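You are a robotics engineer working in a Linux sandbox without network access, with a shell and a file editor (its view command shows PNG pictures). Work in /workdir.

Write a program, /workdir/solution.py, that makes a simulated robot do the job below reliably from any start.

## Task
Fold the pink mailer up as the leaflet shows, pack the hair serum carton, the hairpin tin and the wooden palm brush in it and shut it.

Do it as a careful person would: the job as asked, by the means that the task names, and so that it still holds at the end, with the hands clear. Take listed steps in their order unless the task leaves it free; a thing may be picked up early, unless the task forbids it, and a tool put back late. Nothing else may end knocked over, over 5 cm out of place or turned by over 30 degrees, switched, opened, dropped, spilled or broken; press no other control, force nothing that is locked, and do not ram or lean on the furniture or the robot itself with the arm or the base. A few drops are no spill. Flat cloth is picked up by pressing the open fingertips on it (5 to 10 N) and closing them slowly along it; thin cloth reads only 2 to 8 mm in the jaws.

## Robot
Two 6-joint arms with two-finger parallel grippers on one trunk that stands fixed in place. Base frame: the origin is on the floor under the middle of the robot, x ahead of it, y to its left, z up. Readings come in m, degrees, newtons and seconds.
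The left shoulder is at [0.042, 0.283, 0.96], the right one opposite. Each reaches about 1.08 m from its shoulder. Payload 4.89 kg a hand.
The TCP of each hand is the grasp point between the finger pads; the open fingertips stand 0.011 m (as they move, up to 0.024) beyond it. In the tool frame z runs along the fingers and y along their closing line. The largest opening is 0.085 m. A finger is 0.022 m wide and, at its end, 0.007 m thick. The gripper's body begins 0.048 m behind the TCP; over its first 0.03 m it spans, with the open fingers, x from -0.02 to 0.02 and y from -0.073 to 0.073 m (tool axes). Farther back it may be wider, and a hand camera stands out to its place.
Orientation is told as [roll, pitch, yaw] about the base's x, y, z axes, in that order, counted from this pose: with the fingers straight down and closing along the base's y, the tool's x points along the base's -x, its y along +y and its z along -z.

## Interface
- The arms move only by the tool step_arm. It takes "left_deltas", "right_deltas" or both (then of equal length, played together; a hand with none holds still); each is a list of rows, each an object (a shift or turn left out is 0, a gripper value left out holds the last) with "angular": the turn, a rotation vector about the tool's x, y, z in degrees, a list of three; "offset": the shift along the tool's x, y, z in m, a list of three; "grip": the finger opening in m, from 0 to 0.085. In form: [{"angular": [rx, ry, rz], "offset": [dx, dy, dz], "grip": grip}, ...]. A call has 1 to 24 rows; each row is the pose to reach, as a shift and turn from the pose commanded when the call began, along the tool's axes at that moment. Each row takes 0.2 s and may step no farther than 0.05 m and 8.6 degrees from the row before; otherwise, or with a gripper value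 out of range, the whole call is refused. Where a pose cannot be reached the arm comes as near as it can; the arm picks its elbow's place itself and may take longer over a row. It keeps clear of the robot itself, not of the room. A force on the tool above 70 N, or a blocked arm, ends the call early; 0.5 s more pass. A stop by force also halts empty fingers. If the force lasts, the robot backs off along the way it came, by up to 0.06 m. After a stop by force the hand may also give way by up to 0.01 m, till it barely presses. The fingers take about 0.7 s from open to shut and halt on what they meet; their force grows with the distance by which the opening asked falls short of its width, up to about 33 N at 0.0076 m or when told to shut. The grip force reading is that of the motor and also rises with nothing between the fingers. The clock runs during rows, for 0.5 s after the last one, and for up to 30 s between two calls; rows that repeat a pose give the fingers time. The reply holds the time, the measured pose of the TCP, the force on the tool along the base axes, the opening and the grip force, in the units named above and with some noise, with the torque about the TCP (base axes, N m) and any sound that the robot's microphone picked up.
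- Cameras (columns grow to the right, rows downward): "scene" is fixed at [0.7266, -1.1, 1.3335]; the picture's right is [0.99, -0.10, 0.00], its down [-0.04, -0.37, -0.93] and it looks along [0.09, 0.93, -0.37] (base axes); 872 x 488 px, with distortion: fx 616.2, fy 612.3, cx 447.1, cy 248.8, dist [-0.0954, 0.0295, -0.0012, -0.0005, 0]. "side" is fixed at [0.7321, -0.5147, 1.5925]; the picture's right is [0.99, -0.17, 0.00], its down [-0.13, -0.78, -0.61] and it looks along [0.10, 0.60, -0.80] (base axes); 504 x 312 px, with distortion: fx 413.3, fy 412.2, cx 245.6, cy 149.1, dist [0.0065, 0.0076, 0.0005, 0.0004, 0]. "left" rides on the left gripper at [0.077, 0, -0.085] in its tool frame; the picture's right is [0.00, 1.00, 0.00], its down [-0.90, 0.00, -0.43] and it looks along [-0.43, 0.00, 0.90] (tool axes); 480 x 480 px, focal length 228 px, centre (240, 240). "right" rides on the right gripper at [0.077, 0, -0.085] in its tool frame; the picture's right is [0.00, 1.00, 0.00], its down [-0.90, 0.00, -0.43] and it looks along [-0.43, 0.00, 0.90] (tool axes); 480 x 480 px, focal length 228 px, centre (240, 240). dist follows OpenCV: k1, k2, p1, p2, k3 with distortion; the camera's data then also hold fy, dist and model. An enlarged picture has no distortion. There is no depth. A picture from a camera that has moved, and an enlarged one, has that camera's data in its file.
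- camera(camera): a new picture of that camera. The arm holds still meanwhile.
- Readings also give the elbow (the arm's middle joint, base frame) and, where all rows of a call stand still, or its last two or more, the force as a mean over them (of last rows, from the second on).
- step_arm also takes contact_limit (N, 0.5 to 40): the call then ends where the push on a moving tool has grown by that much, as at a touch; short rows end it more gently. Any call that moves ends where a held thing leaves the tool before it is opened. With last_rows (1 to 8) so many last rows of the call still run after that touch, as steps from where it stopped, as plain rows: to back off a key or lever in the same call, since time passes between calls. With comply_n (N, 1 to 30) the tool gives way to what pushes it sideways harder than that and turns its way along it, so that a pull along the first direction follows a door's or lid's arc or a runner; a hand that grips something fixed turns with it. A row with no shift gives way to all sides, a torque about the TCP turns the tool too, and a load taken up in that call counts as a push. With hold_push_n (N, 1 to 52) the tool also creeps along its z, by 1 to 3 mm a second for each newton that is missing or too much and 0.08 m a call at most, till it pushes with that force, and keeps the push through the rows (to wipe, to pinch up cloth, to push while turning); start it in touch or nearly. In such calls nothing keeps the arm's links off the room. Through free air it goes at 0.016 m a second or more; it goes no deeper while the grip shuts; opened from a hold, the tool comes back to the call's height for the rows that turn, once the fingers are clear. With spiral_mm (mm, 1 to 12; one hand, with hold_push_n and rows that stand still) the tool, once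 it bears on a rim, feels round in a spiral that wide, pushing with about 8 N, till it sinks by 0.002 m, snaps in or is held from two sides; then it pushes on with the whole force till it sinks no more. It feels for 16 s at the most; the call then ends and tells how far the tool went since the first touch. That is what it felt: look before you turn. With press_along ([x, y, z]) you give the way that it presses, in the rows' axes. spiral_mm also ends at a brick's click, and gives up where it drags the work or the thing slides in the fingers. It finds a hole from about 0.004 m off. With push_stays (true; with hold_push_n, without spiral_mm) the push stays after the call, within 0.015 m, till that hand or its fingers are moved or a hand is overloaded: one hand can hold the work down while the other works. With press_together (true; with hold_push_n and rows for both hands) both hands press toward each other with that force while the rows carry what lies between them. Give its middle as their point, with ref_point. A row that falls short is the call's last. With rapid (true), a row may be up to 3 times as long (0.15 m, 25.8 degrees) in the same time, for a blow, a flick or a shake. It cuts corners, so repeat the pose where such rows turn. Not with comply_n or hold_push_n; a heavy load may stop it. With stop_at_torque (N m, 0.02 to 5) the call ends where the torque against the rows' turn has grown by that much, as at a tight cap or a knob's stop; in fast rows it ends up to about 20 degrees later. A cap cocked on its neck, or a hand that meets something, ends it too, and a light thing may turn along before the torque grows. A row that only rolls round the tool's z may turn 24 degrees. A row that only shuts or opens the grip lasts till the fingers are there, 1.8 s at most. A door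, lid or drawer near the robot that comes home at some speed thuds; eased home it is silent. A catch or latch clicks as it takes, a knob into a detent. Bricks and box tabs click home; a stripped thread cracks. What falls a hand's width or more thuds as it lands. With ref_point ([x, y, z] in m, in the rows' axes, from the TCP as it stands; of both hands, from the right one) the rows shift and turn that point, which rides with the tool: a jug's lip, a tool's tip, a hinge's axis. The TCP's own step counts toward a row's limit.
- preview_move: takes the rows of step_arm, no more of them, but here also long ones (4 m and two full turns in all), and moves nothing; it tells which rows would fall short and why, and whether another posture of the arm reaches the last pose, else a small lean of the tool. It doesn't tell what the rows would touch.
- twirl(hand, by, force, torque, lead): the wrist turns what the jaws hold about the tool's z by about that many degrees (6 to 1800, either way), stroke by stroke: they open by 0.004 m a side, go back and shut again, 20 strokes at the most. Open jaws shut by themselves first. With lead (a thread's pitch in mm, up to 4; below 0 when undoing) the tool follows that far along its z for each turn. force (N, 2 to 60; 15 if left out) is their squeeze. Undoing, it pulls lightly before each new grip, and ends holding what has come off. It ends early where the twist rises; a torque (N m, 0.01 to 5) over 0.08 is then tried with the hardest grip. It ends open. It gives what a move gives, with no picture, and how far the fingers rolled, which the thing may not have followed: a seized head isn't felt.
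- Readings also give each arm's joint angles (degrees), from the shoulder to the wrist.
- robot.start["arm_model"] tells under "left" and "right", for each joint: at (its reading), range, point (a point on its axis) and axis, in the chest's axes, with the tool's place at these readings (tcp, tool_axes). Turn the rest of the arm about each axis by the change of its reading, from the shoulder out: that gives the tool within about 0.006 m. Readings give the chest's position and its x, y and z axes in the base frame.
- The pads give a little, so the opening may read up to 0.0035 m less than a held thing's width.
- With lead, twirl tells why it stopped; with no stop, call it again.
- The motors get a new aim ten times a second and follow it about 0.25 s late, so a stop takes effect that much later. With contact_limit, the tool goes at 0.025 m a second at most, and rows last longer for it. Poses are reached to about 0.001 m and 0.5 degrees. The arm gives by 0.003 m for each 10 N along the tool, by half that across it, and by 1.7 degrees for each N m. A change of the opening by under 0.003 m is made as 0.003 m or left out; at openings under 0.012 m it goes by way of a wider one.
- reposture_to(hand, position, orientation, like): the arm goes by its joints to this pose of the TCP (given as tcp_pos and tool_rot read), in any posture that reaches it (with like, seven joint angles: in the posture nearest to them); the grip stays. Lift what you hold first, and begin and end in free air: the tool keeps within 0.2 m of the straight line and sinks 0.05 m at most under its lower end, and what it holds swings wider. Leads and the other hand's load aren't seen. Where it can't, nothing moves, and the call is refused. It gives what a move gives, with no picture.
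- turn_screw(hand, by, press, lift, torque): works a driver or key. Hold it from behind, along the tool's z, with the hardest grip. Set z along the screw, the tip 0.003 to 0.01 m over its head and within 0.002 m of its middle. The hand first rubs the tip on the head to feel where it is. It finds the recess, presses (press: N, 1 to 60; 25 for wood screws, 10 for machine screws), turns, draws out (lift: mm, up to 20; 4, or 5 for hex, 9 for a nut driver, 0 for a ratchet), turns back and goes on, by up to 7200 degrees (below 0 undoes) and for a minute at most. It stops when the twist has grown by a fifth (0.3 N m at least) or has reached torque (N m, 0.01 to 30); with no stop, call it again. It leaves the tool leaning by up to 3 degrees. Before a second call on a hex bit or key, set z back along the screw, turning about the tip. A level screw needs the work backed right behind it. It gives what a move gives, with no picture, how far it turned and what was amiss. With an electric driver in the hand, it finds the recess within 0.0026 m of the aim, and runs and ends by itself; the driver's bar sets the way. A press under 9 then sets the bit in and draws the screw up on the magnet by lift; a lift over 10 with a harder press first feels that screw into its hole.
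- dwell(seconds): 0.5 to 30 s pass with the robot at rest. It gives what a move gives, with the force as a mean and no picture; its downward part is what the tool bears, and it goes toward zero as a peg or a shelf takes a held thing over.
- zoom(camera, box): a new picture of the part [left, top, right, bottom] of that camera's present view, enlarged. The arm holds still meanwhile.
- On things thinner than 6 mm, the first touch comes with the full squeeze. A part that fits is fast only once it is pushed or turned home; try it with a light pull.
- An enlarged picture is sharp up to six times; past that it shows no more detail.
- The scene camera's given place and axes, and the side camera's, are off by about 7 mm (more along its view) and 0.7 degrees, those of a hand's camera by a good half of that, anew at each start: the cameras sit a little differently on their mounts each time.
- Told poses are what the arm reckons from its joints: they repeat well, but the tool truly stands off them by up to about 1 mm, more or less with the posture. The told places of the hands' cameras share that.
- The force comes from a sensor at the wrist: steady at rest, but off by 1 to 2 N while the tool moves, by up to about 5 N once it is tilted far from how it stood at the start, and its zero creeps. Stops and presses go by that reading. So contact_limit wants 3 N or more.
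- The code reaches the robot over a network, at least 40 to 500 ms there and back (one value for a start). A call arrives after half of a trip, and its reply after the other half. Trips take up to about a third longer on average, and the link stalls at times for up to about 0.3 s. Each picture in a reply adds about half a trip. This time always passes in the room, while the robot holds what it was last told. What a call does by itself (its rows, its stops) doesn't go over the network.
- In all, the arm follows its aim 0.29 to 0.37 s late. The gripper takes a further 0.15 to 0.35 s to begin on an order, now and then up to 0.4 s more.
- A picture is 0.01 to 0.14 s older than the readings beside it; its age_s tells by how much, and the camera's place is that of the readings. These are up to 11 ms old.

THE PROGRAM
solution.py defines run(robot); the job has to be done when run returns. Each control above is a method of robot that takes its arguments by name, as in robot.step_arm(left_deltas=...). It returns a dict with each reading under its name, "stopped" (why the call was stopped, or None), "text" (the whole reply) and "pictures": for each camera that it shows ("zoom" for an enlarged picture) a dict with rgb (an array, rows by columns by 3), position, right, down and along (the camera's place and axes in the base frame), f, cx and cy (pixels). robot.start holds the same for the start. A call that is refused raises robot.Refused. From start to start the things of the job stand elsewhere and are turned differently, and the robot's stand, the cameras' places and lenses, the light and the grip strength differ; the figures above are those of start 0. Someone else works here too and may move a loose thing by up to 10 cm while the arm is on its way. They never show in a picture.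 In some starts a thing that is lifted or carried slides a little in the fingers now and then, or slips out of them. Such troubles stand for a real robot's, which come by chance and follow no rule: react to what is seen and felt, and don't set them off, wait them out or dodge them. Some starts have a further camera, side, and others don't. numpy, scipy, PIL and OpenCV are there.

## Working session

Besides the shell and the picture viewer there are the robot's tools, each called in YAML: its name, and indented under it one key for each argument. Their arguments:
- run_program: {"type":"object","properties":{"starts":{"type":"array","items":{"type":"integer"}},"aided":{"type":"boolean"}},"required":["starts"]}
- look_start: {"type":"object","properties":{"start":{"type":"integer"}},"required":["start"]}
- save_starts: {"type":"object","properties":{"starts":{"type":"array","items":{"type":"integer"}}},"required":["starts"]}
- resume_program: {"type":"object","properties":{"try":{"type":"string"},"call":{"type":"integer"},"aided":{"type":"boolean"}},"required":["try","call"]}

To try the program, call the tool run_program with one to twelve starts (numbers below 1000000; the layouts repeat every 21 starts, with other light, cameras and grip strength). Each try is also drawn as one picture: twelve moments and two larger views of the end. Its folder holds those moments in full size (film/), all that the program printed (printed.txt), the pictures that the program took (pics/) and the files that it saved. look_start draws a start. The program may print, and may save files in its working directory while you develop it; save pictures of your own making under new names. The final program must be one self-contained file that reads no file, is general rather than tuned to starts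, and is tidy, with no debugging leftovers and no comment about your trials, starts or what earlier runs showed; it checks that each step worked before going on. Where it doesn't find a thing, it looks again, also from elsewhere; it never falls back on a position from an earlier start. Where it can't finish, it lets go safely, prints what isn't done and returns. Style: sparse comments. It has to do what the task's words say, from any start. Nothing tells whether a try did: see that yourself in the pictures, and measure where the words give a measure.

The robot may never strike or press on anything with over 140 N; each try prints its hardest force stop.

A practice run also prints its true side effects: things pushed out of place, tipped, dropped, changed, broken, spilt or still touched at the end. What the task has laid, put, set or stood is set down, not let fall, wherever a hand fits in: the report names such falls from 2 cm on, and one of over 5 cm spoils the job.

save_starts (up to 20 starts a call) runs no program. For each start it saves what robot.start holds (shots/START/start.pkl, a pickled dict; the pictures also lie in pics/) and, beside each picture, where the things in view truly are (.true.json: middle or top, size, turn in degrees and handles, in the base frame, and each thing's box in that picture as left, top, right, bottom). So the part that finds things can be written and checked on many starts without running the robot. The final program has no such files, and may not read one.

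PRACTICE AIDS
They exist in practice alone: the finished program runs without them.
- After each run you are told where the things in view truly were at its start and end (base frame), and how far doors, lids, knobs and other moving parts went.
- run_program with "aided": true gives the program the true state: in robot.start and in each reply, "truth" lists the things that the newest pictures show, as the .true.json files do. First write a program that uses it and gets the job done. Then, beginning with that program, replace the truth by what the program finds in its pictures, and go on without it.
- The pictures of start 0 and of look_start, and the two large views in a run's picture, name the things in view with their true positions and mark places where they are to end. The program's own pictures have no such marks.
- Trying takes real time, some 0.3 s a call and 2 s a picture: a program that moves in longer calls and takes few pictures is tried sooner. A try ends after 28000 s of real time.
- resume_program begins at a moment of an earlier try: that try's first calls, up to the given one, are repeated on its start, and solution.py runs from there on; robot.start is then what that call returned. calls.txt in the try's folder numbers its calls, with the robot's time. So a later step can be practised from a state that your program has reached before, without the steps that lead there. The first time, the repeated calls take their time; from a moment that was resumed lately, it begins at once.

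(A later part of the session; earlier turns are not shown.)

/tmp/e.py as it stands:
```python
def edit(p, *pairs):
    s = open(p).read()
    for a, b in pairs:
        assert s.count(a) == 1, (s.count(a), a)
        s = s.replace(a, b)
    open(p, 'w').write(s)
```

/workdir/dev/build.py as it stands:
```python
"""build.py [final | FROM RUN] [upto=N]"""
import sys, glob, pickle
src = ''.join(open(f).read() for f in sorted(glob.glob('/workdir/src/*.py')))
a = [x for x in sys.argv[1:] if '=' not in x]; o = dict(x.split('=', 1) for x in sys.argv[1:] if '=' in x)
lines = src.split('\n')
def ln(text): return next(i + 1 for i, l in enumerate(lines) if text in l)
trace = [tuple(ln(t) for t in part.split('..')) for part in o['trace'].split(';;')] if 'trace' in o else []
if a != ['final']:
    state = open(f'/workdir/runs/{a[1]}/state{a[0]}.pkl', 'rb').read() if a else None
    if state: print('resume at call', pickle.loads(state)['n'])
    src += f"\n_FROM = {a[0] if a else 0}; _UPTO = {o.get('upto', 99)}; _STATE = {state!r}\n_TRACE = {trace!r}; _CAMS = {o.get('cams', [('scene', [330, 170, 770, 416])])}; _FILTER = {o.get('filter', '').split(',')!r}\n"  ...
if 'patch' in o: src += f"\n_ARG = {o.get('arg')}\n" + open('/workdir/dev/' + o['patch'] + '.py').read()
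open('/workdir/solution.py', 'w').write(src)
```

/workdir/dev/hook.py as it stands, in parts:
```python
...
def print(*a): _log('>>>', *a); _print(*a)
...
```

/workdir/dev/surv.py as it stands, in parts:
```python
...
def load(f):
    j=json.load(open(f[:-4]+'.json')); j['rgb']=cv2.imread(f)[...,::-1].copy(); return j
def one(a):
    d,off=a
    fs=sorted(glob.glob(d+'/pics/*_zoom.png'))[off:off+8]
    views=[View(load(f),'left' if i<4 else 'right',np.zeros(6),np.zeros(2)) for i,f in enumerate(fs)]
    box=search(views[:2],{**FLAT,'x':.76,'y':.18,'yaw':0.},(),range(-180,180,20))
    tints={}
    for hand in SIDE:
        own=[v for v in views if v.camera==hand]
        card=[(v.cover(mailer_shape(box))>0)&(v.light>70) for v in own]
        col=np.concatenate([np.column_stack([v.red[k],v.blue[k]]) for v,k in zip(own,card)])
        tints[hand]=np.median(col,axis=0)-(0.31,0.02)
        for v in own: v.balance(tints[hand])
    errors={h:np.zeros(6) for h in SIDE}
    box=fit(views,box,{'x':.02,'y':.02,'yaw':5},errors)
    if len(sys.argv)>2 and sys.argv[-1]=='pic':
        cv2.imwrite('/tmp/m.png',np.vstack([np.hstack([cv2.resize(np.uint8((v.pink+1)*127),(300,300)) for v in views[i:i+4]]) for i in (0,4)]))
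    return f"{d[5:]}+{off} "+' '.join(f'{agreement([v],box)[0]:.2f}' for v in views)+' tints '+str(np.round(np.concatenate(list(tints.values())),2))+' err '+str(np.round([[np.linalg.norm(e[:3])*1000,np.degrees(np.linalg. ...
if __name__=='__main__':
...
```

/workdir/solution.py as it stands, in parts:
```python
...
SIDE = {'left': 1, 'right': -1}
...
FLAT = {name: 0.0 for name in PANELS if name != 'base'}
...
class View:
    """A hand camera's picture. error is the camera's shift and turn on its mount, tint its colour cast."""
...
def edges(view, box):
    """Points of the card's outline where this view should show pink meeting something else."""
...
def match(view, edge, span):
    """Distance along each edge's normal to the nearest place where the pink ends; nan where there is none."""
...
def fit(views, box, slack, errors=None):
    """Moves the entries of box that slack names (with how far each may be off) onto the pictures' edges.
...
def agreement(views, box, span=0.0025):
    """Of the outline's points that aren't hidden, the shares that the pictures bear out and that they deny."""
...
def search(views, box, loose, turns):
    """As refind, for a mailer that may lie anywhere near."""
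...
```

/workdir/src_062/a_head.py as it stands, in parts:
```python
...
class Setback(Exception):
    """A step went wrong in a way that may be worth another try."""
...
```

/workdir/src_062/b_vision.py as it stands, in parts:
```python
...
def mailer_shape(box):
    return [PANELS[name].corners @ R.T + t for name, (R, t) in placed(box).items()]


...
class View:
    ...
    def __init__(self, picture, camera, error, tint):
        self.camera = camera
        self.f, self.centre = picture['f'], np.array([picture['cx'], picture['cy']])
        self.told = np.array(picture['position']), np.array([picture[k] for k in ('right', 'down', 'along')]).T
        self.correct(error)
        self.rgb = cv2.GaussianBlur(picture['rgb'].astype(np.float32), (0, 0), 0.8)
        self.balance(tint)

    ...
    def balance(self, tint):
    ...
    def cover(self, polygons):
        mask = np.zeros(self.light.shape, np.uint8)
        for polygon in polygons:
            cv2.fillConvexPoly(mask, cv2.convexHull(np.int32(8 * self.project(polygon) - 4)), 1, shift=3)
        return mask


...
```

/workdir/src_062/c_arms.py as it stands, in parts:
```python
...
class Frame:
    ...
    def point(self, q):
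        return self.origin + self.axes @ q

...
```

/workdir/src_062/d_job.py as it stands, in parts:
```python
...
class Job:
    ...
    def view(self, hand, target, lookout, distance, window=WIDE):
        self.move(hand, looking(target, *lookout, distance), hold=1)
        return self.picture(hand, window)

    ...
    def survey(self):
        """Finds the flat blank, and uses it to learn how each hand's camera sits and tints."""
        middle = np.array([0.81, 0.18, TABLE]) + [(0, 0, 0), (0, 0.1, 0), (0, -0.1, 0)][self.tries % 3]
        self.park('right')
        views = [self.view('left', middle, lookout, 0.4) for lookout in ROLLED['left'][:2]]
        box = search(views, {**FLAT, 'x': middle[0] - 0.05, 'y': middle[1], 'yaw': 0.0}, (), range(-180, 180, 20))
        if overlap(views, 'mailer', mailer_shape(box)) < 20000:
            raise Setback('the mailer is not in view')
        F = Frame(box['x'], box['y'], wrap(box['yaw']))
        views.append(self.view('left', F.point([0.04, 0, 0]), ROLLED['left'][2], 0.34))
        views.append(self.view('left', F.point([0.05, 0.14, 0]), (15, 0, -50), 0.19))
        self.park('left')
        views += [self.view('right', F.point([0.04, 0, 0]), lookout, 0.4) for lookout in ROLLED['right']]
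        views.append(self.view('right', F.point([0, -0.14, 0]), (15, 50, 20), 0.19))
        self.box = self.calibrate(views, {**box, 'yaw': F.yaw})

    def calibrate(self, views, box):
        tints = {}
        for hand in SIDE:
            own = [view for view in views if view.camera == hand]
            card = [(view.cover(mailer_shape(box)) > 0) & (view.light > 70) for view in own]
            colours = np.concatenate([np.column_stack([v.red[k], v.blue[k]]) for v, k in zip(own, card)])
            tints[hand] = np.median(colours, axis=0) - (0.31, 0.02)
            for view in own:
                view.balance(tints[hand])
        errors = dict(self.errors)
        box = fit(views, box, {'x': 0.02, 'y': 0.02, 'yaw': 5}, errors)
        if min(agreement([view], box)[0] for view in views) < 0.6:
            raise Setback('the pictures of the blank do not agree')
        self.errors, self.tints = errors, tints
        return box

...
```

run_program:
  starts: [208]
  aided: true

```text
start 208: the program ran to its end; ended at 35 s after 25 calls; force stops 0; side effects: none; picture: runs/064_start208/film.png
truly, at the start (base frame, m): pink mailer middle [0.757, 0.189, 0.741], turned -93.0 degrees; hair serum carton middle [0.81, -0.157, 0.757], turned -100.0 degrees; pink mailer inside top [0.761, 0.189, 0.743], turned -93.0 degrees; hairpin tin middle [0.726, -0.148, 0.756], turned -93.0 degrees; wooden palm brush middle [0.895, -0.165, 0.757], turned -90.0 degrees; pink mailer front wall middle [0.671, 0.193, 0.741], turned to 0.0 degrees (shut 90.0, open 0.0); pink mailer left front ear middle [0.678, 0.311, 0.741], turned to -0.0 degrees (shut 90.0, open 0.0); pink mailer right front ear middle [0.666, 0.076, 0.741], turned to -0.0 degrees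 (shut 90.0, open 0.0); pink mailer left outer wall middle [0.764, 0.322, 0.741], turned to -0.0 degrees (shut 90.0, open 0.0); pink mailer left wall top middle [0.766, 0.359, 0.741], turned to -0.0 degrees (shut 90.0, open 0.0); pink mailer left inner wall middle [0.768, 0.396, 0.741], turned to -0.0 degrees (shut 90.0, open 0.0); pink mailer right outer wall middle [0.75, 0.056, 0.741], turned to -0.0 degrees (shut 90.0, open 0.0); goods board middle [0.81, -0.157, 0.744], turned -96.0 degrees; pink mailer back wall middle [0.843, 0.184, 0.741], turned to -0.0 degrees (shut 90.0, open 0.0); pink mailer left back ear middle [0.847, 0.302, 0.741], turned to 0.0 degrees (shut 90.0, open 0.0); pink mailer right wall top middle [0.748, 0.018, 0.741], turned to -0.0 degrees (shut 90.0, open 0.0)
truly, at the end (base frame, m): pink mailer middle [0.757, 0.189, 0.741], turned -93.0 degrees; hair serum carton middle [0.81, -0.157, 0.757], turned -100.0 degrees; pink mailer inside top [0.761, 0.189, 0.743], turned -93.0 degrees; hairpin tin middle [0.726, -0.148, 0.756], turned -93.0 degrees; wooden palm brush middle [0.895, -0.165, 0.757], turned -90.0 degrees; pink mailer left back ear middle [0.847, 0.302, 0.741], turned to 0.0 degrees (shut 90.0, open 0.0); pink mailer left outer wall middle [0.764, 0.322, 0.741], turned to -0.0 degrees (shut 90.0, open 0.0); pink mailer left wall top middle [0.766, 0.359, 0.741], turned to -0.0 degrees (shut 90.0, open 0.0); pink mailer left inner wall middle [0.768, 0.396, 0.741], turned to -0.0 degrees (shut 90.0, open 0.0); pink mailer back wall middle [0.843, 0.184, 0.741], turned to -0.0 degrees (shut 90.0, open 0.0); pink mailer left lid wing middle [0.932, 0.292, 0.741], turned to 0.0 degrees (shut 90.0, open 0.0); pink mailer left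 front ear middle [0.678, 0.311, 0.741], turned to -0.0 degrees (shut 90.0, open 0.0); pink mailer lid middle [0.927, 0.18, 0.741], turned to -0.0 degrees (shut 90.0, open 0.0); pink mailer front wall middle [0.671, 0.193, 0.741], turned to 0.0 degrees (shut 90.0, open 0.0); pink mailer tuck flap middle [1.008, 0.176, 0.741], turned to -0.0 degrees (shut 90.0, open 0.0); pink mailer right back ear middle [0.835, 0.067, 0.741], turned to 0.0 degrees (shut 90.0, open 0.0)
truly, parts that move: pink mailer front wall turns from 90 (shut) to 0 (open) degrees: 0 at the start, 0 to 0 on the way, 0 at the end; pink mailer left front ear turns from 90 (shut) to 0 (open) degrees: -0 at the start, -0 to -0 on the way, -0 at the end; pink mailer right front ear turns from 90 (shut) to 0 (open) degrees: -0 at the start, -0 to -0 on the way, -0 at the end; pink mailer left outer wall turns from 90 (shut) to 0 (open) degrees: -0 at the start, -0 to -0 on the way, -0 at the end; pink mailer left wall top turns from 90 (shut) to 0 (open) degrees: -0 at the start, -0 to -0 on the way, -0 at the end; pink mailer left inner wall turns from 90 (shut) to 0 (open) degrees: -0 at the start, -0 to -0 on the way, -0 at the end; pink mailer right outer wall turns from 90 (shut) to 0 (open) degrees: -0 at the start, -0 to -0 on the way, -0 at the end; pink mailer back wall turns from 90 (shut) to 0 (open) degrees: -0 at the start, -0 to -0 on the way, -0 at the end
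0 0.043 [742.9 356.2 913.6] [-0.1  0.1] -0.05
0 0.053 [742.8 356.1 913.6] [-0.   0.1] -0.03
0 0.029 [742.8 356.1 913.6] [-0.   0.1] -0.02
0 0.029 [742.8 356.1 913.6] [-0.   0.1] -0.01
0 0.026 [742.8 356.1 913.7] [-0.  0.] 0.0
1 0.036 [742.9 356.5 913. ] [-0.1 -0. ] -0.06
1 0.035 [742.9 356.5 913. ] [-0.1  0.1] -0.04
1 0.045 [742.9 356.4 913. ] [-0.1  0.1] -0.02
1 0.055 [742.9 356.4 913. ] [-0.   0.1] -0.02
1 0.028 [742.9 356.4 913. ] [ 0. -0.] -0.0
2 0.038 [742.5 356.4 913.4] [-0.1  0. ] -0.05
2 0.048 [742.5 356.4 913.4] [-0.1  0. ] -0.03
2 0.024 [742.5 356.4 913.4] [-0.   0.1] -0.02
2 0.044 [742.5 356.4 913.4] [-0.1  0. ] -0.01
2 0.041 [742.5 356.3 913.4] [ 0. -0.] -0.0
```

```bash
cd /workdir && cp final_063.py solution.py && cat > /tmp/ov3.py <<'EOF'
import sys; sys.argv=['x']
exec(open('/workdir/dev/surv.py').read().split("def one")[0])
def one(d):
    fs=sorted(glob.glob(d+'/pics/*_zoom.png'))[:8]
    s=d[-3:]
    for w in (1,4):
        views=[View(load(f),'left' if i<4 else 'right',np.zeros(6),np.zeros(2)) for i,f in enumerate(fs)]
        box=search(views[:2],{**FLAT,'x':.76,'y':.18,'yaw':0.},(),range(-180,180,20))
        errors={h:np.zeros(6) for h in SIDE}
        box=fit(views+[views[3],views[7]]*(w-1),box,{'x':.02,'y':.02,'yaw':5},errors)
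        s+=f"\n  w={w} "+' '.join(f'{agreement([v],box)[0]:.2f}' for v in views)+f" box {box['x']:.4f} {box['y']:.4f} {box['yaw']:.1f} L {np.round(errors['left'][:3]*1000,1)} {np.round(np.degrees(errors['left'][3:]),2)} rms "+' '.join(f"{np.nanmedian(np.abs(match(v,edges(v,box),0.005)))*1000:.2f}" for v in views)
    return s
from multiprocessing import Pool
with Pool(4) as p:
    for r in p.imap(one,['runs/063_start%d'%i for i in (200,207,208,203)]): print(r)
EOF
python3 /tmp/ov3.py
```

```text
200
  w=1 0.91 0.94 0.94 0.66 0.93 0.94 0.94 0.86 box 0.7784 0.1460 32.2 L [ 1.2 -1.4  1.4] [0.12 0.26 0.22] rms 0.48 0.32 0.63 0.96 0.56 0.32 0.71 0.62
  w=4 0.92 0.93 0.93 0.86 0.93 0.92 0.90 0.86 box 0.7783 0.1468 32.3 L [0.8 1.7 1.5] [0.47 0.38 0.21] rms 0.67 0.39 0.67 0.41 0.62 0.40 1.18 0.33
207
  w=1 0.84 0.94 0.94 0.61 0.95 0.95 0.94 0.90 box 0.7388 0.1898 -9.8 L [-0.5 -3.9 -2. ] [ 0.02  0.05 -0.05] rms 0.67 0.53 0.45 0.98 0.46 0.43 0.59 0.32
  w=4 0.93 0.93 0.95 0.89 0.94 0.91 0.79 0.89 box 0.7393 0.1906 -9.7 L [-3.4 -0.8 -1.8] [0.34 0.42 0.11] rms 0.45 0.47 0.55 0.54 0.50 0.71 1.03 0.31
208
  w=1 0.90 0.93 0.93 0.59 0.93 0.93 0.94 0.88 box 0.7556 0.1881 -3.0 L [3.6 1.4 5.8] [ 0.19  0.2  -0.32] rms 0.52 0.35 0.61 1.01 0.41 0.42 0.39 0.49
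  w=4 0.94 0.93 0.92 0.80 0.93 0.93 0.92 0.87 box 0.7557 0.1886 -3.1 L [1.4 4.5 5.9] [ 0.54  0.45 -0.16] rms 0.53 0.47 0.81 0.64 0.59 0.46 0.58 0.35
203
  w=1 0.93 0.94 0.95 0.90 0.94 0.95 0.96 0.87 box 0.7358 0.2008 -7.5 L [-3.6  0.2 -1.6] [0.33 0.29 0.09] rms 0.46 0.45 0.38 0.82 0.38 0.41 0.45 0.75
  w=4 0.93 0.93 0.94 0.90 0.94 0.95 0.96 0.87 box 0.7358 0.2010 -7.6 L [-4.4  1.2 -1.9] [0.43 0.37 0.17] rms 0.55 0.46 0.37 0.50 0.47 0.62 0.67 0.31
```

```bash
cd /workdir && nproc && cat > /tmp/ov4.py <<'EOF'
import sys,pickle,os; sys.argv=['x']
exec(open('/workdir/dev/surv.py').read().split("def one")[0])
def one(d):
    fs=sorted(glob.glob(d+'/pics/*_zoom.png'))[:8]
    T=None
    if os.path.exists(d+'/look01.pkl'):
        L=pickle.load(open(d+'/look01.pkl','rb'))
        if L['tag']!='survey': return None
        T=L['truth'].get('pink mailer')
    if len(fs)<8: return None
    views=[View(load(f),'left' if i<4 else 'right',np.zeros(6),np.zeros(2)) for i,f in enumerate(fs)]
    box0=search(views[:2],{**FLAT,'x':.76,'y':.18,'yaw':0.},(),range(-180,180,20))
    for hand in SIDE:
        own=[v for v in views if v.camera==hand]
        card=[(v.cover(mailer_shape(box0))>0)&(v.light>70) for v in own]
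        col=np.concatenate([np.column_stack([v.red[k],v.blue[k]]) for v,k in zip(own,card)])
        for v in own: v.balance(np.median(col,axis=0)-(0.31,0.02))
    out=[]
    for w in (1,2,3,4):
        errors={h:np.zeros(6) for h in SIDE}
        box=fit(views+[views[3],views[7]]*(w-1),box0,{'x':.02,'y':.02,'yaw':5},errors)
        ag=[agreement([v],box)[0] for v in views]
        e=[(box['x']-T['centre'][0])*1000,(box['y']-T['centre'][1])*1000] if T else [np.nan]*2
        out.append([min(ag),np.mean(ag),*e,*(np.concatenate([errors[h][:3] for h in SIDE])*1000)])
    return d,out
from multiprocessing import Pool
ds=sorted(glob.glob('runs/057_*')+glob.glob('runs/058_*')+glob.glob('runs/06[0-3]_*')+glob.glob('runs/055_*'))
with Pool(os.cpu_count()) as p: R=[r for r in p.map(one,ds) if r]
A=np.array([r[1] for r in R]); print(A.shape)
for i,w in enumerate((1,2,3,4)):
    a=A[:,i]; print(w,'min ag sorted',np.round(np.sort(a[:,0])[:6],2),'mean',a[:,1].mean().round(3),'err mean',np.nanmean(a[:,2:4],0).round(2),'sd',np.nanstd(a[:,2:4],0).round(2),'max',np.nanmax(np.abs(a[:,2:4]),0).round(1),'cam mean',a[:,4:].mean(0).round(1),'sd',a[:,4:].std(0).round(1))
EOF
time python3 /tmp/ov4.py
```

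```text
2
(63, 4, 10)
1 min ag sorted [0.59 0.62 0.62 0.68 0.75 0.78] mean 0.912 err mean [-0.02 -0.12] sd [0.5  0.62] max [1.2 1.8] cam mean [-0.8 -0.   1.9 -0.6  0.6  2.6] sd [2.  2.3 4.2 1.9 2.3 5.4]
2 min ag sorted [0.7  0.71 0.74 0.77 0.77 0.77] mean 0.913 err mean [-0.01 -0.07] sd [0.5 0.6] max [1.3 1.6] cam mean [-1.3  0.5  1.9 -0.7  1.   2.3] sd [2.1 2.3 4.2 1.9 2.3 5.4]
3 min ag sorted [0.63 0.74 0.76 0.77 0.77 0.78] mean 0.911 err mean [-0.01 -0.04] sd [0.51 0.58] max [1.3 1.6] cam mean [-1.6  0.8  1.8 -0.7  1.1  2.2] sd [2.2 2.2 4.2 1.9 2.3 5.4]
4 min ag sorted [0.65 0.71 0.74 0.74 0.77 0.78] mean 0.91 err mean [-0.02 -0.02] sd [0.51 0.58] max [1.3 1.5] cam mean [-1.7  0.9  1.7 -0.7  1.2  2.1] sd [2.3 2.2 4.2 1.9 2.3 5.4]
real	1m36.814s
user	3m2.786s
sys	0m2.109s
```

```bash
cd /workdir && python3 - <<'EOF'
import sys; sys.path.insert(0,'/tmp')
from e import edit
edit('src/d_job.py',
("""        views.append(self.view('left', F.point([0.05, 0.14, 0]), (15, 0, -50), 0.19))
""","""        # The close pictures hold few edges, so they count twice.
        views += 2 * [self.view('left', F.point([0.05, 0.14, 0]), (15, 0, -50), 0.19)]
"""),
("""        views.append(self.view('right', F.point([0, -0.14, 0]), (15, 50, 20), 0.19))
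""","""        views += 2 * [self.view('right', F.point([0, -0.14, 0]), (15, 50, 20), 0.19)]
"""),
("for view in views) < 0.6:\n            raise Setback('the pictures","for view in views) < 0.5:\n            raise Setback('the pictures"))
import glob,cv2,json,numpy as np
f=[x for x in sorted(glob.glob('runs/063_start204/pics/*_zoom.png')) if json.load(open(x[:-4]+'.json'))['position'][1]<-0.05 and json.load(open(x[:-4]+'.json'))['along'][2]<-0.85 and int(x[-12:-9])>200]
print([x[-12:-9] for x in f])
f=f[-12:]
im=[cv2.putText(cv2.resize(cv2.imread(x),(300,300)),x[-12:-9],(5,20),0,0.7,(255,255,255),2) for x in f]
cv2.imwrite('/tmp/m.png',np.vstack([np.hstack(im[i:i+4]) for i in range(0,12,4)]))
EOF
```

```text
['280', '282', '286', '300', '302', '306', '320', '322', '326', '337', '341', '345']
```

View /tmp/m.png

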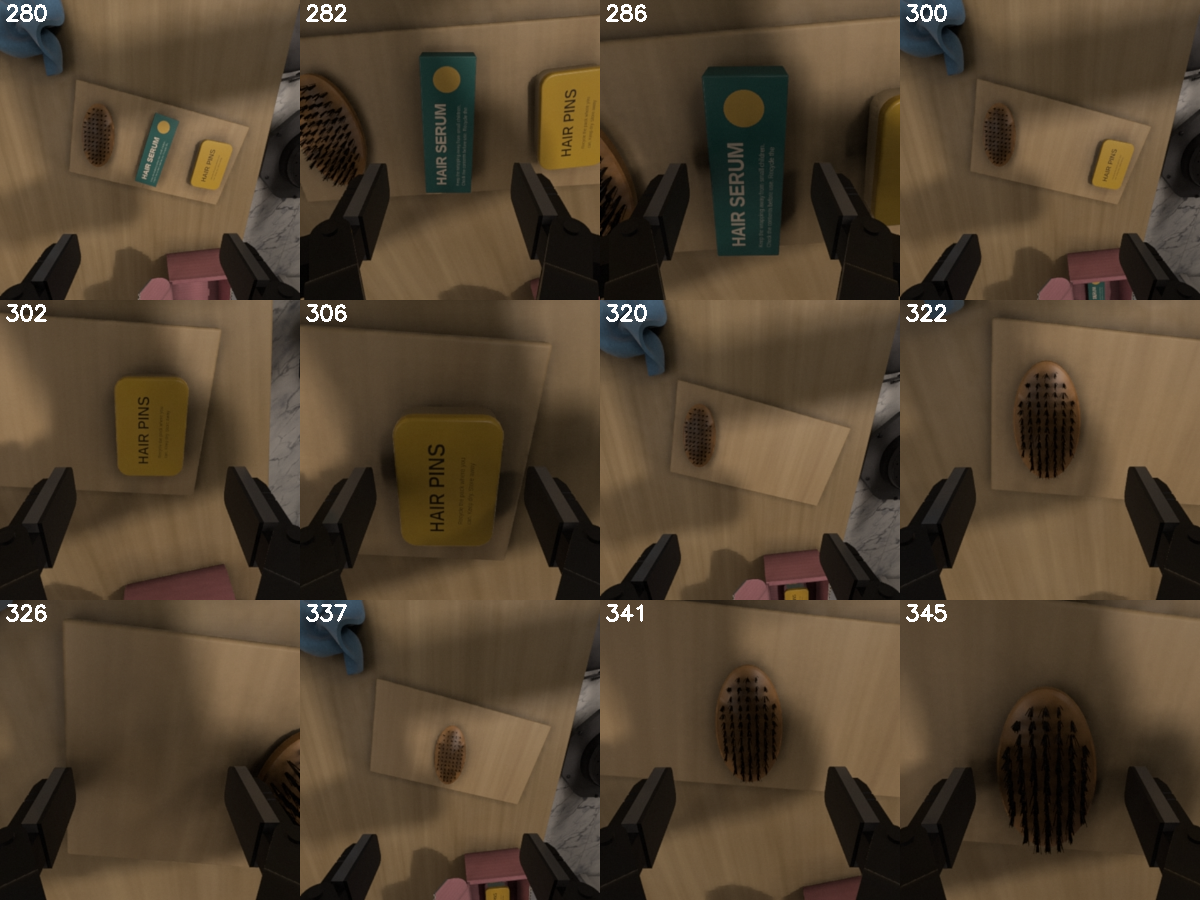

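```bash
cd /workdir && python3 dev/build.py final && awk 'length>120' solution.py | wc -l; diff final_063.py solution.py; python3 -c "import ast;ast.parse(open('solution.py').read())"
```

```text
0
581c581,582
<         views.append(self.view('left', F.point([0.05, 0.14, 0]), (15, 0, -50), 0.19))
---
>         # The close pictures hold few edges, so they count twice.
>         views += 2 * [self.view('left', F.point([0.05, 0.14, 0]), (15, 0, -50), 0.19)]
584c585
<         views.append(self.view('right', F.point([0, -0.14, 0]), (15, 50, 20), 0.19))
---
>         views += 2 * [self.view('right', F.point([0, -0.14, 0]), (15, 50, 20), 0.19)]
598c599
<         if min(agreement([view], box)[0] for view in views) < 0.6:
---
>         if min(agreement([view], box)[0] for view in views) < 0.5:
```

run_program:
  starts: [211,212,213,214,215,216,217,218,219,220]

```text
start 211: the program ran to its end; ended at 823 s after 377 calls; force stops 0; side effects: none; picture: runs/065_start211/film.png
truly, at the start (base frame, m): pink mailer middle [0.749, 0.179, 0.741], turned -100.0 degrees; hair serum carton middle [0.823, -0.19, 0.757], turned -95.0 degrees; pink mailer inside top [0.753, 0.179, 0.743], turned -100.0 degrees; hairpin tin middle [0.738, -0.189, 0.756], turned -88.0 degrees; wooden palm brush middle [0.908, -0.192, 0.757], turned -85.0 degrees; pink mailer front wall middle [0.665, 0.194, 0.741], turned to 0.0 degrees (shut 90.0, open 0.0); pink mailer right front ear middle [0.646, 0.078, 0.741], turned to -0.0 degrees (shut 90.0, open 0.0); pink mailer left front ear middle [0.686, 0.31, 0.741], turned to -0.0 degrees (shut 90.0, open 0.0); pink mailer right outer wall middle [0.726, 0.048, 0.741], turned to -0.0 degrees (shut 90.0, open 0.0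); pink mailer right wall top middle [0.72, 0.011, 0.741], turned to -0.0 degrees (shut 90.0, open 0.0); pink mailer left outer wall middle [0.772, 0.31, 0.741], turned to -0.0 degrees (shut 90.0, open 0.0); pink mailer right inner wall middle [0.714, -0.025, 0.741], turned to -0.0 degrees (shut 90.0, open 0.0); pink mailer left wall top middle [0.778, 0.348, 0.741], turned to -0.0 degrees (shut 90.0, open 0.0); goods board middle [0.823, -0.19, 0.744], turned -91.0 degrees; pink mailer back wall middle [0.834, 0.165, 0.741], turned to -0.0 degrees (shut 90.0, open 0.0); pink mailer right back ear middle [0.812, 0.049, 0.741], turned to 0.0 degrees (shut 90.0, open 0.0)
truly, at the end (base frame, m): pink mailer middle [0.73, 0.096, 0.741], turned -90.0 degrees; hair serum carton middle [0.732, 0.095, 0.752], turned -90.0 degrees; pink mailer inside top [0.734, 0.096, 0.743], turned -90.0 degrees; hairpin tin middle [0.731, 0.097, 0.769], turned -90.0 degrees; wooden palm brush middle [0.728, 0.097, 0.786], turned -89.0 degrees; pink mailer left wall top middle [0.73, 0.192, 0.81], turned to 91.4 degrees (shut 90.0, open 0.0); pink mailer left front ear middle [0.701, 0.191, 0.775], turned to 89.4 degrees (shut 90.0, open 0.0); pink mailer left outer wall middle [0.73, 0.195, 0.776], turned to 89.6 degrees (shut 90.0, open 0.0); pink mailer left inner wall middle [0.73, 0.188, 0.777], turned to 88.0 degrees (shut 90.0, open 0.0); pink mailer left lid wing middle [0.732, 0.18, 0.783], turned to 96.8 degrees (shut 90.0, open 0.0); pink mailer left back ear middle [0.758, 0.192, 0.774], turned to 89.5 degrees (shut 90.0, open 0.0); pink mailer right wall top middle [0.731, 0.001, 0.81], turned to 90.4 degrees (shut 90.0, open 0.0); pink mailer right front ear middle [0.701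, 0.001, 0.775], turned to 89.4 degrees (shut 90.0, open 0.0); goods board middle [0.823, -0.19, 0.744], turned -91.0 degrees; pink mailer front wall middle [0.678, 0.096, 0.776], turned to 89.3 degrees (shut 90.0, open 0.0); pink mailer tuck flap middle [0.681, 0.096, 0.775], turned to 88.1 degrees (shut 90.0, open 0.0)
truly, parts that move: pink mailer front wall turns from 90 (shut) to 0 (open) degrees: 0 at the start, 0 to 153.5 on the way, 89.3 at the end; pink mailer right front ear turns from 90 (shut) to 0 (open) degrees: -0 at the start, -52.9 to 161 on the way, 89.4 at the end; pink mailer left front ear turns from 90 (shut) to 0 (open) degrees: -0 at the start, -52.9 to 159.7 on the way, 89.4 at the end; pink mailer right outer wall turns from 90 (shut) to 0 (open) degrees: -0 at the start, -0.6 to 90.5 on the way, 89.6 at the end; pink mailer right wall top turns from 90 (shut) to 0 (open) degrees: -0 at the start, -0.3 to 94.9 on the way, 90.4 at the end; pink mailer left outer wall turns from 90 (shut) to 0 (open) degrees: -0 at the start, -0.1 to 90.4 on the way, 89.6 at the end; pink mailer right inner wall turns from 90 (shut) to 0 (open) degrees: -0 at the start, -0 to 133.3 on the way, 89 at the end; pink mailer left wall top turns from 90 (shut) to 0 (open) degrees: -0 at the start, -0 to 94.8 on the way, 91.4 at the end
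The mailer is folded, packed and shut.

start 212: the program ran to its end; ended at 854 s after 392 calls; force stops 0; side effects: none; picture: runs/065_start212/film.png
truly, at the start (base frame, m): pink mailer middle [0.767, 0.19, 0.741], turned -104.0 degrees; hair serum carton middle [0.826, -0.162, 0.757], turned -101.0 degrees; pink mailer inside top [0.771, 0.189, 0.743], turned -104.0 degrees; hairpin tin middle [0.742, -0.152, 0.756], turned -94.0 degrees; wooden palm brush middle [0.911, -0.172, 0.757], turned -91.0 degrees; pink mailer front wall middle [0.684, 0.212, 0.741], turned to 0.0 degrees (shut 90.0, open 0.0); pink mailer left front ear middle [0.715, 0.325, 0.741], turned to -0.0 degrees (shut 90.0, open 0.0); pink mailer left outer wall middle [0.801, 0.319, 0.741], turned to -0.0 degrees (shut 90.0, open 0.0); pink mailer right front ear middle [0.656, 0.097, 0.741], turned to -0.0 degrees (shut 90.0, open 0.0); pink mailer left wall top middle [0.81, 0.356, 0.741], turned to -0.0 degrees (shut 90.0, open 0.0); pink mailer back wall middle [0.851, 0.169, 0.741], turned to -0.0 degrees (shut 90.0, open 0.0); pink mailer right outer wall middle [0.734, 0.061, 0.741], turned to -0.0 degrees (shut 90.0, open 0.0); pink mailer left back ear middle [0.879, 0.283, 0.741], turned to 0.0 degrees (shut 90.0, open 0.0); pink mailer left inner wall middle [0.819, 0.391, 0.741], turned to -0.0 degrees (shut 90.0, open 0.0); pink mailer right wall top middle [0.725, 0.025, 0.741], turned to -0.0 degrees (shut 90.0, open 0.0); pink mailer right back ear middle [0.82, 0.055, 0.741], turned to 0.0 degrees (shut 90.0, open 0.0)
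truly, at the end (base frame, m): pink mailer middle [0.729, 0.1, 0.741], turned -91.0 degrees; hair serum carton middle [0.73, 0.098, 0.752], turned -90.0 degrees; pink mailer inside top [0.733, 0.1, 0.743], turned -91.0 degrees; hairpin tin middle [0.729, 0.101, 0.769], turned -91.0 degrees; wooden palm brush middle [0.727, 0.101, 0.786], turned -95.0 degrees; pink mailer left wall top middle [0.73, 0.196, 0.81], turned to 93.7 degrees (shut 90.0, open 0.0); pink mailer left front ear middle [0.701, 0.196, 0.775], turned to 89.5 degrees (shut 90.0, open 0.0); pink mailer left outer wall middle [0.73, 0.199, 0.776], turned to 89.6 degrees (shut 90.0, open 0.0); pink mailer left inner wall middle [0.73, 0.192, 0.776], turned to 85.7 degrees (shut 90.0, open 0.0); pink mailer left lid wing middle [0.732, 0.186, 0.784], turned to 94.2 degrees (shut 90.0, open 0.0); pink mailer left back ear middle [0.759, 0.195, 0.774], turned to 89.5 degrees (shut 90.0, open 0.0); pink mailer right wall top middle [0.728, 0.005, 0.81], turned to 90.6 degrees (shut 90.0, open 0.0); pink mailer front wall middle [0.677, 0.101, 0.776], turned to 89.3 degrees (shut 90.0, open 0.0); pink mailer right front ear middle [0.699, 0.006, 0.775], turned to 89.4 degrees (shut 90.0, open 0.0); pink mailer tuck flap middle [0.68, 0.101, 0.777], turned to 89.1 degrees (shut 90.0, open 0.0); pink mailer lid middle [0.73, 0.1, 0.809], turned to 90.6 degrees (shut 90.0, open 0.0)
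truly, parts that move: pink mailer front wall turns from 90 (shut) to 0 (open) degrees: 0 at the start, 0 to 150.7 on the way, 89.3 at the end; pink mailer left front ear turns from 90 (shut) to 0 (open) degrees: -0 at the start, -42.6 to 158.6 on the way, 89.5 at the end; pink mailer left outer wall turns from 90 (shut) to 0 (open) degrees: -0 at the start, -0.1 to 90.5 on the way, 89.6 at the end; pink mailer right front ear turns from 90 (shut) to 0 (open) degrees: -0 at the start, -42.6 to 159.2 on the way, 89.4 at the end; pink mailer left wall top turns from 90 (shut) to 0 (open) degrees: -0 at the start, -0.5 to 94.8 on the way, 93.7 at the end; pink mailer back wall turns from 90 (shut) to 0 (open) degrees: -0 at the start, -0 to 153.8 on the way, 91 at the end; pink mailer right outer wall turns from 90 (shut) to 0 (open) degrees: -0 at the start, -0.6 to 90.5 on the way, 89.6 at the end; pink mailer left back ear turns from 90 (shut) to 0 (open) degrees: 0 at the start, -54 to 151.7 on the way, 89.5 at the end
The mailer is folded, packed and shut.

start 213: the program ran to its end; ended at 848 s after 425 calls; force stops 0; side effects: none; picture: runs/065_start213/film.png
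truly, at the start (base frame, m): pink mailer middle [0.777, 0.217, 0.741], turned -96.0 degrees; hair serum carton middle [0.814, -0.171, 0.757], turned -100.0 degrees; pink mailer inside top [0.781, 0.216, 0.743], turned -96.0 degrees; hairpin tin middle [0.73, -0.163, 0.756], turned -93.0 degrees; wooden palm brush middle [0.899, -0.179, 0.757], turned -90.0 degrees; pink mailer left front ear middle [0.705, 0.342, 0.741], turned to -0.0 degrees (shut 90.0, open 0.0); pink mailer front wall middle [0.692, 0.225, 0.741], turned to 0.0 degrees (shut 90.0, open 0.0); pink mailer left outer wall middle [0.79, 0.349, 0.741], turned to -0.0 degrees (shut 90.0, open 0.0); pink mailer left wall top middle [0.794, 0.387, 0.741], turned to -0.0 degrees (shut 90.0, open 0.0); pink mailer left inner wall middle [0.797, 0.424, 0.741], turned to -0.0 degrees (shut 90.0, open 0.0); pink mailer right front ear middle [0.681, 0.108, 0.741], turned to -0.0 degrees (shut 90.0, open 0.0); pink mailer left back ear middle [0.873, 0.326, 0.741], turned to 0.0 degrees (shut 90.0, open 0.0); goods board middle [0.814, -0.171, 0.744], turned -96.0 degrees; pink mailer back wall middle [0.863, 0.208, 0.741], turned to -0.0 degrees (shut 90.0, open 0.0); pink mailer right outer wall middle [0.764, 0.084, 0.741], turned to -0.0 degrees (shut 90.0, open 0.0); pink mailer right inner wall middle [0.757, 0.01, 0.741], turned to -0.0 degrees (shut 90.0, open 0.0)
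truly, at the end (base frame, m): pink mailer middle [0.726, 0.226, 0.741], turned -90.0 degrees; hair serum carton middle [0.814, -0.171, 0.757], turned -100.0 degrees; pink mailer inside top [0.73, 0.226, 0.743], turned -90.0 degrees; hairpin tin middle [0.73, -0.163, 0.756], turned -93.0 degrees; wooden palm brush middle [0.899, -0.179, 0.757], turned -90.0 degrees; pink mailer left front ear middle [0.698, 0.322, 0.774], turned to 87.1 degrees (shut 90.0, open 0.0); pink mailer front wall middle [0.676, 0.226, 0.776], turned to 91.2 degrees (shut 90.0, open 0.0); pink mailer left inner wall middle [0.726, 0.434, 0.742], turned to -0.1 degrees (shut 90.0, open 0.0); pink mailer left wall top middle [0.726, 0.397, 0.742], turned to -0.1 degrees (shut 90.0, open 0.0); pink mailer left outer wall middle [0.726, 0.359, 0.742], turned to 0.6 degrees (shut 90.0, open 0.0); pink mailer left lid wing middle [0.813, 0.339, 0.848], turned to 0.0 degrees (shut 90.0, open 0.0); pink mailer left back ear middle [0.757, 0.324, 0.776], turned to 82.5 degrees (shut 90.0, open 0.0); pink mailer lid middle [0.813, 0.227, 0.849], turned to -36.3 degrees (shut 90.0, open 0.0); pink mailer back wall middle [0.78, 0.227, 0.776], turned to 86.8 degrees (shut 90.0, open 0.0); pink mailer tuck flap middle [0.865, 0.227, 0.911], turned to -0.0 degrees (shut 90.0, open 0.0); pink mailer right front ear middle [0.697, 0.123, 0.774], turned to 69.0 degrees (shut 90.0, open 0.0)
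truly, parts that move: pink mailer left front ear turns from 90 (shut) to 0 (open) degrees: -0 at the start, -51.7 to 158 on the way, 87.1 at the end; pink mailer front wall turns from 90 (shut) to 0 (open) degrees: 0 at the start, 0 to 153.1 on the way, 91.2 at the end; pink mailer left outer wall turns from 90 (shut) to 0 (open) degrees: -0 at the start, -0.1 to 0.9 on the way, 0.6 at the end; pink mailer left wall top turns from 90 (shut) to 0 (open) degrees: -0 at the start, -0.1 to -0 on the way, -0.1 at the end; pink mailer left inner wall turns from 90 (shut) to 0 (open) degrees: -0 at the start, -0.1 to -0 on the way, -0.1 at the end; pink mailer right front ear turns from 90 (shut) to 0 (open) degrees: -0 at the start, -51.7 to 155.5 on the way, 69 at the end; pink mailer left back ear turns from 90 (shut) to 0 (open) degrees: 0 at the start, -55.2 to 149.9 on the way, 82.5 at the end; pink mailer back wall turns from 90 (shut) to 0 (open) degrees: -0 at the start, -0 to 154.1 on the way, 86.8 at the end
Setback: the right side wall is not between the fingers
Setback: the right side wall is not between the fingers
Setback: the right side wall is not between the fingers
Setback: the right side wall is not between the fingers
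Setback: the right side wall is not between the fingers
Gave up (the right side wall is not between the fingers). Not done: the right side, the left side, packing the carton, packing the tin, packing the brush, the left wing, the tuck, the right wing, shutting the lid

start 214: the program ran to its end; ended at 889 s after 377 calls; force stops 0; side effects: none; picture: runs/065_start214/film.png
truly, at the start (base frame, m): pink mailer middle [0.782, 0.177, 0.741], turned -71.0 degrees; hair serum carton middle [0.843, -0.167, 0.757], turned -105.0 degrees; pink mailer inside top [0.786, 0.179, 0.743], turned -71.0 degrees; hairpin tin middle [0.76, -0.151, 0.756], turned -98.0 degrees; wooden palm brush middle [0.927, -0.184, 0.757], turned -95.0 degrees; pink mailer left front ear middle [0.664, 0.261, 0.741], turned to -0.0 degrees (shut 90.0, open 0.0); pink mailer left wall top middle [0.726, 0.339, 0.741], turned to -0.0 degrees (shut 90.0, open 0.0); pink mailer left outer wall middle [0.739, 0.303, 0.741], turned to -0.0 degrees (shut 90.0, open 0.0); pink mailer left inner wall middle [0.714, 0.374, 0.741], turned to -0.0 degrees (shut 90.0, open 0.0); pink mailer front wall middle [0.701, 0.149, 0.741], turned to 0.0 degrees (shut 90.0, open 0.0); pink mailer left back ear middle [0.824, 0.316, 0.741], turned to 0.0 degrees (shut 90.0, open 0.0); pink mailer back wall middle [0.863, 0.205, 0.741], turned to -0.0 degrees (shut 90.0, open 0.0); pink mailer right front ear middle [0.74, 0.039, 0.741], turned to -0.0 degrees (shut 90.0, open 0.0); goods board middle [0.843, -0.167, 0.744], turned -101.0 degrees; pink mailer left lid wing middle [0.906, 0.339, 0.741], turned to 0.0 degrees (shut 90.0, open 0.0); pink mailer right outer wall middle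 [0.825, 0.051, 0.741], turned to -0.0 degrees (shut 90.0, open 0.0)
truly, at the end (base frame, m): pink mailer middle [0.731, 0.1, 0.741], turned -91.0 degrees; hair serum carton middle [0.733, 0.099, 0.752], turned -91.0 degrees; pink mailer inside top [0.735, 0.1, 0.743], turned -91.0 degrees; hairpin tin middle [0.731, 0.102, 0.769], turned -91.0 degrees; wooden palm brush middle [0.728, 0.102, 0.786], turned -90.0 degrees; pink mailer left wall top middle [0.732, 0.195, 0.81], turned to 92.3 degrees (shut 90.0, open 0.0); pink mailer left front ear middle [0.703, 0.195, 0.775], turned to 89.5 degrees (shut 90.0, open 0.0); pink mailer left outer wall middle [0.732, 0.198, 0.776], turned to 89.6 degrees (shut 90.0, open 0.0); pink mailer left inner wall middle [0.732, 0.191, 0.777], turned to 87.1 degrees (shut 90.0, open 0.0); pink mailer left lid wing middle [0.733, 0.184, 0.784], turned to 96.7 degrees (shut 90.0, open 0.0); pink mailer left back ear middle [0.76, 0.195, 0.774], turned to 89.5 degrees (shut 90.0, open 0.0); pink mailer right wall top middle [0.73, 0.005, 0.811], turned to 89.8 degrees (shut 90.0, open 0.0); pink mailer right front ear middle [0.701, 0.005, 0.775], turned to 89.4 degrees (shut 90.0, open 0.0); pink mailer front wall middle [0.679, 0.1, 0.776], turned to 89.3 degrees (shut 90.0, open 0.0); pink mailer tuck flap middle [0.682, 0.1, 0.777], turned to 89.2 degrees (shut 90.0, open 0.0); pink mailer lid middle [0.731, 0.1, 0.809], turned to 90.4 degrees (shut 90.0, open 0.0)
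truly, parts that move: pink mailer left front ear turns from 90 (shut) to 0 (open) degrees: -0 at the start, -50.4 to 158.1 on the way, 89.5 at the end; pink mailer left wall top turns from 90 (shut) to 0 (open) degrees: -0 at the start, -0 to 94.4 on the way, 92.3 at the end; pink mailer left outer wall turns from 90 (shut) to 0 (open) degrees: -0 at the start, -0.1 to 90.4 on the way, 89.6 at the end; pink mailer left inner wall turns from 90 (shut) to 0 (open) degrees: -0 at the start, -0 to 134.2 on the way, 87.1 at the end; pink mailer front wall turns from 90 (shut) to 0 (open) degrees: 0 at the start, 0 to 152.8 on the way, 89.3 at the end; pink mailer left back ear turns from 90 (shut) to 0 (open) degrees: 0 at the start, -55 to 152 on the way, 89.5 at the end; pink mailer back wall turns from 90 (shut) to 0 (open) degrees: -0 at the start, -0 to 154.1 on the way, 91 at the end; pink mailer right front ear turns from 90 (shut) to 0 (open) degrees: -0 at the start, -50.4 to 156.6 on the way, 89.4 at the end
The mailer is folded, packed and shut.

start 215: the program ran to its end; ended at 884 s after 381 calls; force stops 0; side effects: none; picture: runs/065_start215/film.png
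truly, at the start (base frame, m): pink mailer middle [0.743, 0.19, 0.741], turned -75.0 degrees; hair serum carton middle [0.782, -0.166, 0.757], turned -102.0 degrees; pink mailer inside top [0.747, 0.192, 0.743], turned -75.0 degrees; hairpin tin middle [0.698, -0.154, 0.756], turned -95.0 degrees; wooden palm brush middle [0.866, -0.177, 0.757], turned -92.0 degrees; goods board middle [0.782, -0.166, 0.744], turned -98.0 degrees; pink mailer left front ear middle [0.63, 0.282, 0.741], turned to -0.0 degrees (shut 90.0, open 0.0); pink mailer front wall middle [0.66, 0.168, 0.741], turned to -0.0 degrees (shut 90.0, open 0.0); pink mailer left outer wall middle [0.708, 0.319, 0.741], turned to -0.0 degrees (shut 90.0, open 0.0); pink mailer left wall top middle [0.698, 0.355, 0.741], turned to -0.0 degrees (shut 90.0, open 0.0); pink mailer left inner wall middle [0.688, 0.391, 0.741], turned to -0.0 degrees (shut 90.0, open 0.0); pink mailer right front ear middle [0.692, 0.055, 0.741], turned to -0.0 degrees (shut 90.0, open 0.0); pink mailer right inner wall middle [0.798, -0.01, 0.741], turned to -0.0 degrees (shut 90.0, open 0.0); pink mailer left back ear middle [0.793, 0.326, 0.741], turned to 0.0 degrees (shut 90.0, open 0.0); pink mailer right wall top middle [0.788, 0.026, 0.741], turned to -0.0 degrees (shut 90.0, open 0.0); pink mailer back wall middle [0.826, 0.213, 0.741], turned to -0.0 degrees (shut 90.0, open 0.0)
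truly, at the end (base frame, m): pink mailer middle [0.728, 0.097, 0.741], turned -91.0 degrees; hair serum carton middle [0.729, 0.095, 0.752], turned -91.0 degrees; pink mailer inside top [0.732, 0.097, 0.743], turned -91.0 degrees; hairpin tin middle [0.728, 0.098, 0.769], turned -90.0 degrees; wooden palm brush middle [0.725, 0.098, 0.786], turned -90.0 degrees; pink mailer left wall top middle [0.729, 0.192, 0.81], turned to 91.4 degrees (shut 90.0, open 0.0); pink mailer left front ear middle [0.7, 0.192, 0.775], turned to 89.4 degrees (shut 90.0, open 0.0); pink mailer left outer wall middle [0.729, 0.195, 0.776], turned to 89.6 degrees (shut 90.0, open 0.0); pink mailer left inner wall middle [0.729, 0.188, 0.777], turned to 88.0 degrees (shut 90.0, open 0.0); pink mailer left lid wing middle [0.731, 0.182, 0.784], turned to 94.5 degrees (shut 90.0, open 0.0); goods board middle [0.782, -0.166, 0.744], turned -98.0 degrees; pink mailer left back ear middle [0.757, 0.192, 0.774], turned to 89.5 degrees (shut 90.0, open 0.0); pink mailer right wall top middle [0.728, 0.002, 0.811], turned to 89.9 degrees (shut 90.0, open 0.0); pink mailer right front ear middle [0.698, 0.002, 0.775], turned to 89.4 degrees (shut 90.0, open 0.0); pink mailer front wall middle [0.677, 0.097, 0.776], turned to 89.3 degrees (shut 90.0, open 0.0); pink mailer tuck flap middle [0.68, 0.097, 0.777], turned to 89.3 degrees (shut 90.0, open 0.0)
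truly, parts that move: pink mailer left front ear turns from 90 (shut) to 0 (open) degrees: -0 at the start, -55.8 to 160 on the way, 89.4 at the end; pink mailer front wall turns from 90 (shut) to 0 (open) degrees: -0 at the start, -0 to 154.3 on the way, 89.3 at the end; pink mailer left outer wall turns from 90 (shut) to 0 (open) degrees: -0 at the start, -0.1 to 90.4 on the way, 89.6 at the end; pink mailer left wall top turns from 90 (shut) to 0 (open) degrees: -0 at the start, -0.4 to 94.8 on the way, 91.4 at the end; pink mailer left inner wall turns from 90 (shut) to 0 (open) degrees: -0 at the start, -0 to 132.8 on the way, 88 at the end; pink mailer right front ear turns from 90 (shut) to 0 (open) degrees: -0 at the start, -55.8 to 156.5 on the way, 89.4 at the end; pink mailer right inner wall turns from 90 (shut) to 0 (open) degrees: -0 at the start, -0 to 133.2 on the way, 89.5 at the end; pink mailer left back ear turns from 90 (shut) to 0 (open) degrees: 0 at the start, -52 to 146.9 on the way, 89.5 at the end
The mailer is folded, packed and shut.

start 216: the program ran to its end; ended at 986 s after 395 calls; force stops 0; side effects: none; picture: runs/065_start216/film.png
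truly, at the start (base frame, m): pink mailer middle [0.77, 0.209, 0.741], turned -87.0 degrees; hair serum carton middle [0.812, -0.161, 0.757], turned -76.0 degrees; pink mailer inside top [0.774, 0.209, 0.743], turned -87.0 degrees; hairpin tin middle [0.732, -0.187, 0.756], turned -69.0 degrees; wooden palm brush middle [0.893, -0.135, 0.757], turned -66.0 degrees; goods board middle [0.812, -0.161, 0.744], turned -72.0 degrees; pink mailer left front ear middle [0.679, 0.322, 0.741], turned to -0.0 degrees (shut 90.0, open 0.0); pink mailer front wall middle [0.684, 0.205, 0.741], turned to 0.0 degrees (shut 90.0, open 0.0); pink mailer right inner wall middle [0.78, 0.002, 0.741], turned to -0.0 degrees (shut 90.0, open 0.0); pink mailer left outer wall middle [0.763, 0.342, 0.741], turned to -0.0 degrees (shut 90.0, open 0.0); pink mailer left wall top middle [0.761, 0.38, 0.741], turned to -0.0 degrees (shut 90.0, open 0.0); pink mailer right wall top middle [0.778, 0.038, 0.741], turned to -0.0 degrees (shut 90.0, open 0.0); pink mailer left inner wall middle [0.759, 0.417, 0.741], turned to -0.0 degrees (shut 90.0, open 0.0); pink mailer right front ear middle [0.691, 0.087, 0.741], turned to -0.0 degrees (shut 90.0, open 0.0); pink mailer right outer wall middle [0.777, 0.076, 0.741], turned to -0.0 degrees (shut 90.0, open 0.0); pink mailer left back ear middle [0.848, 0.331, 0.741], turned to 0.0 degrees (shut 90.0, open 0.0)
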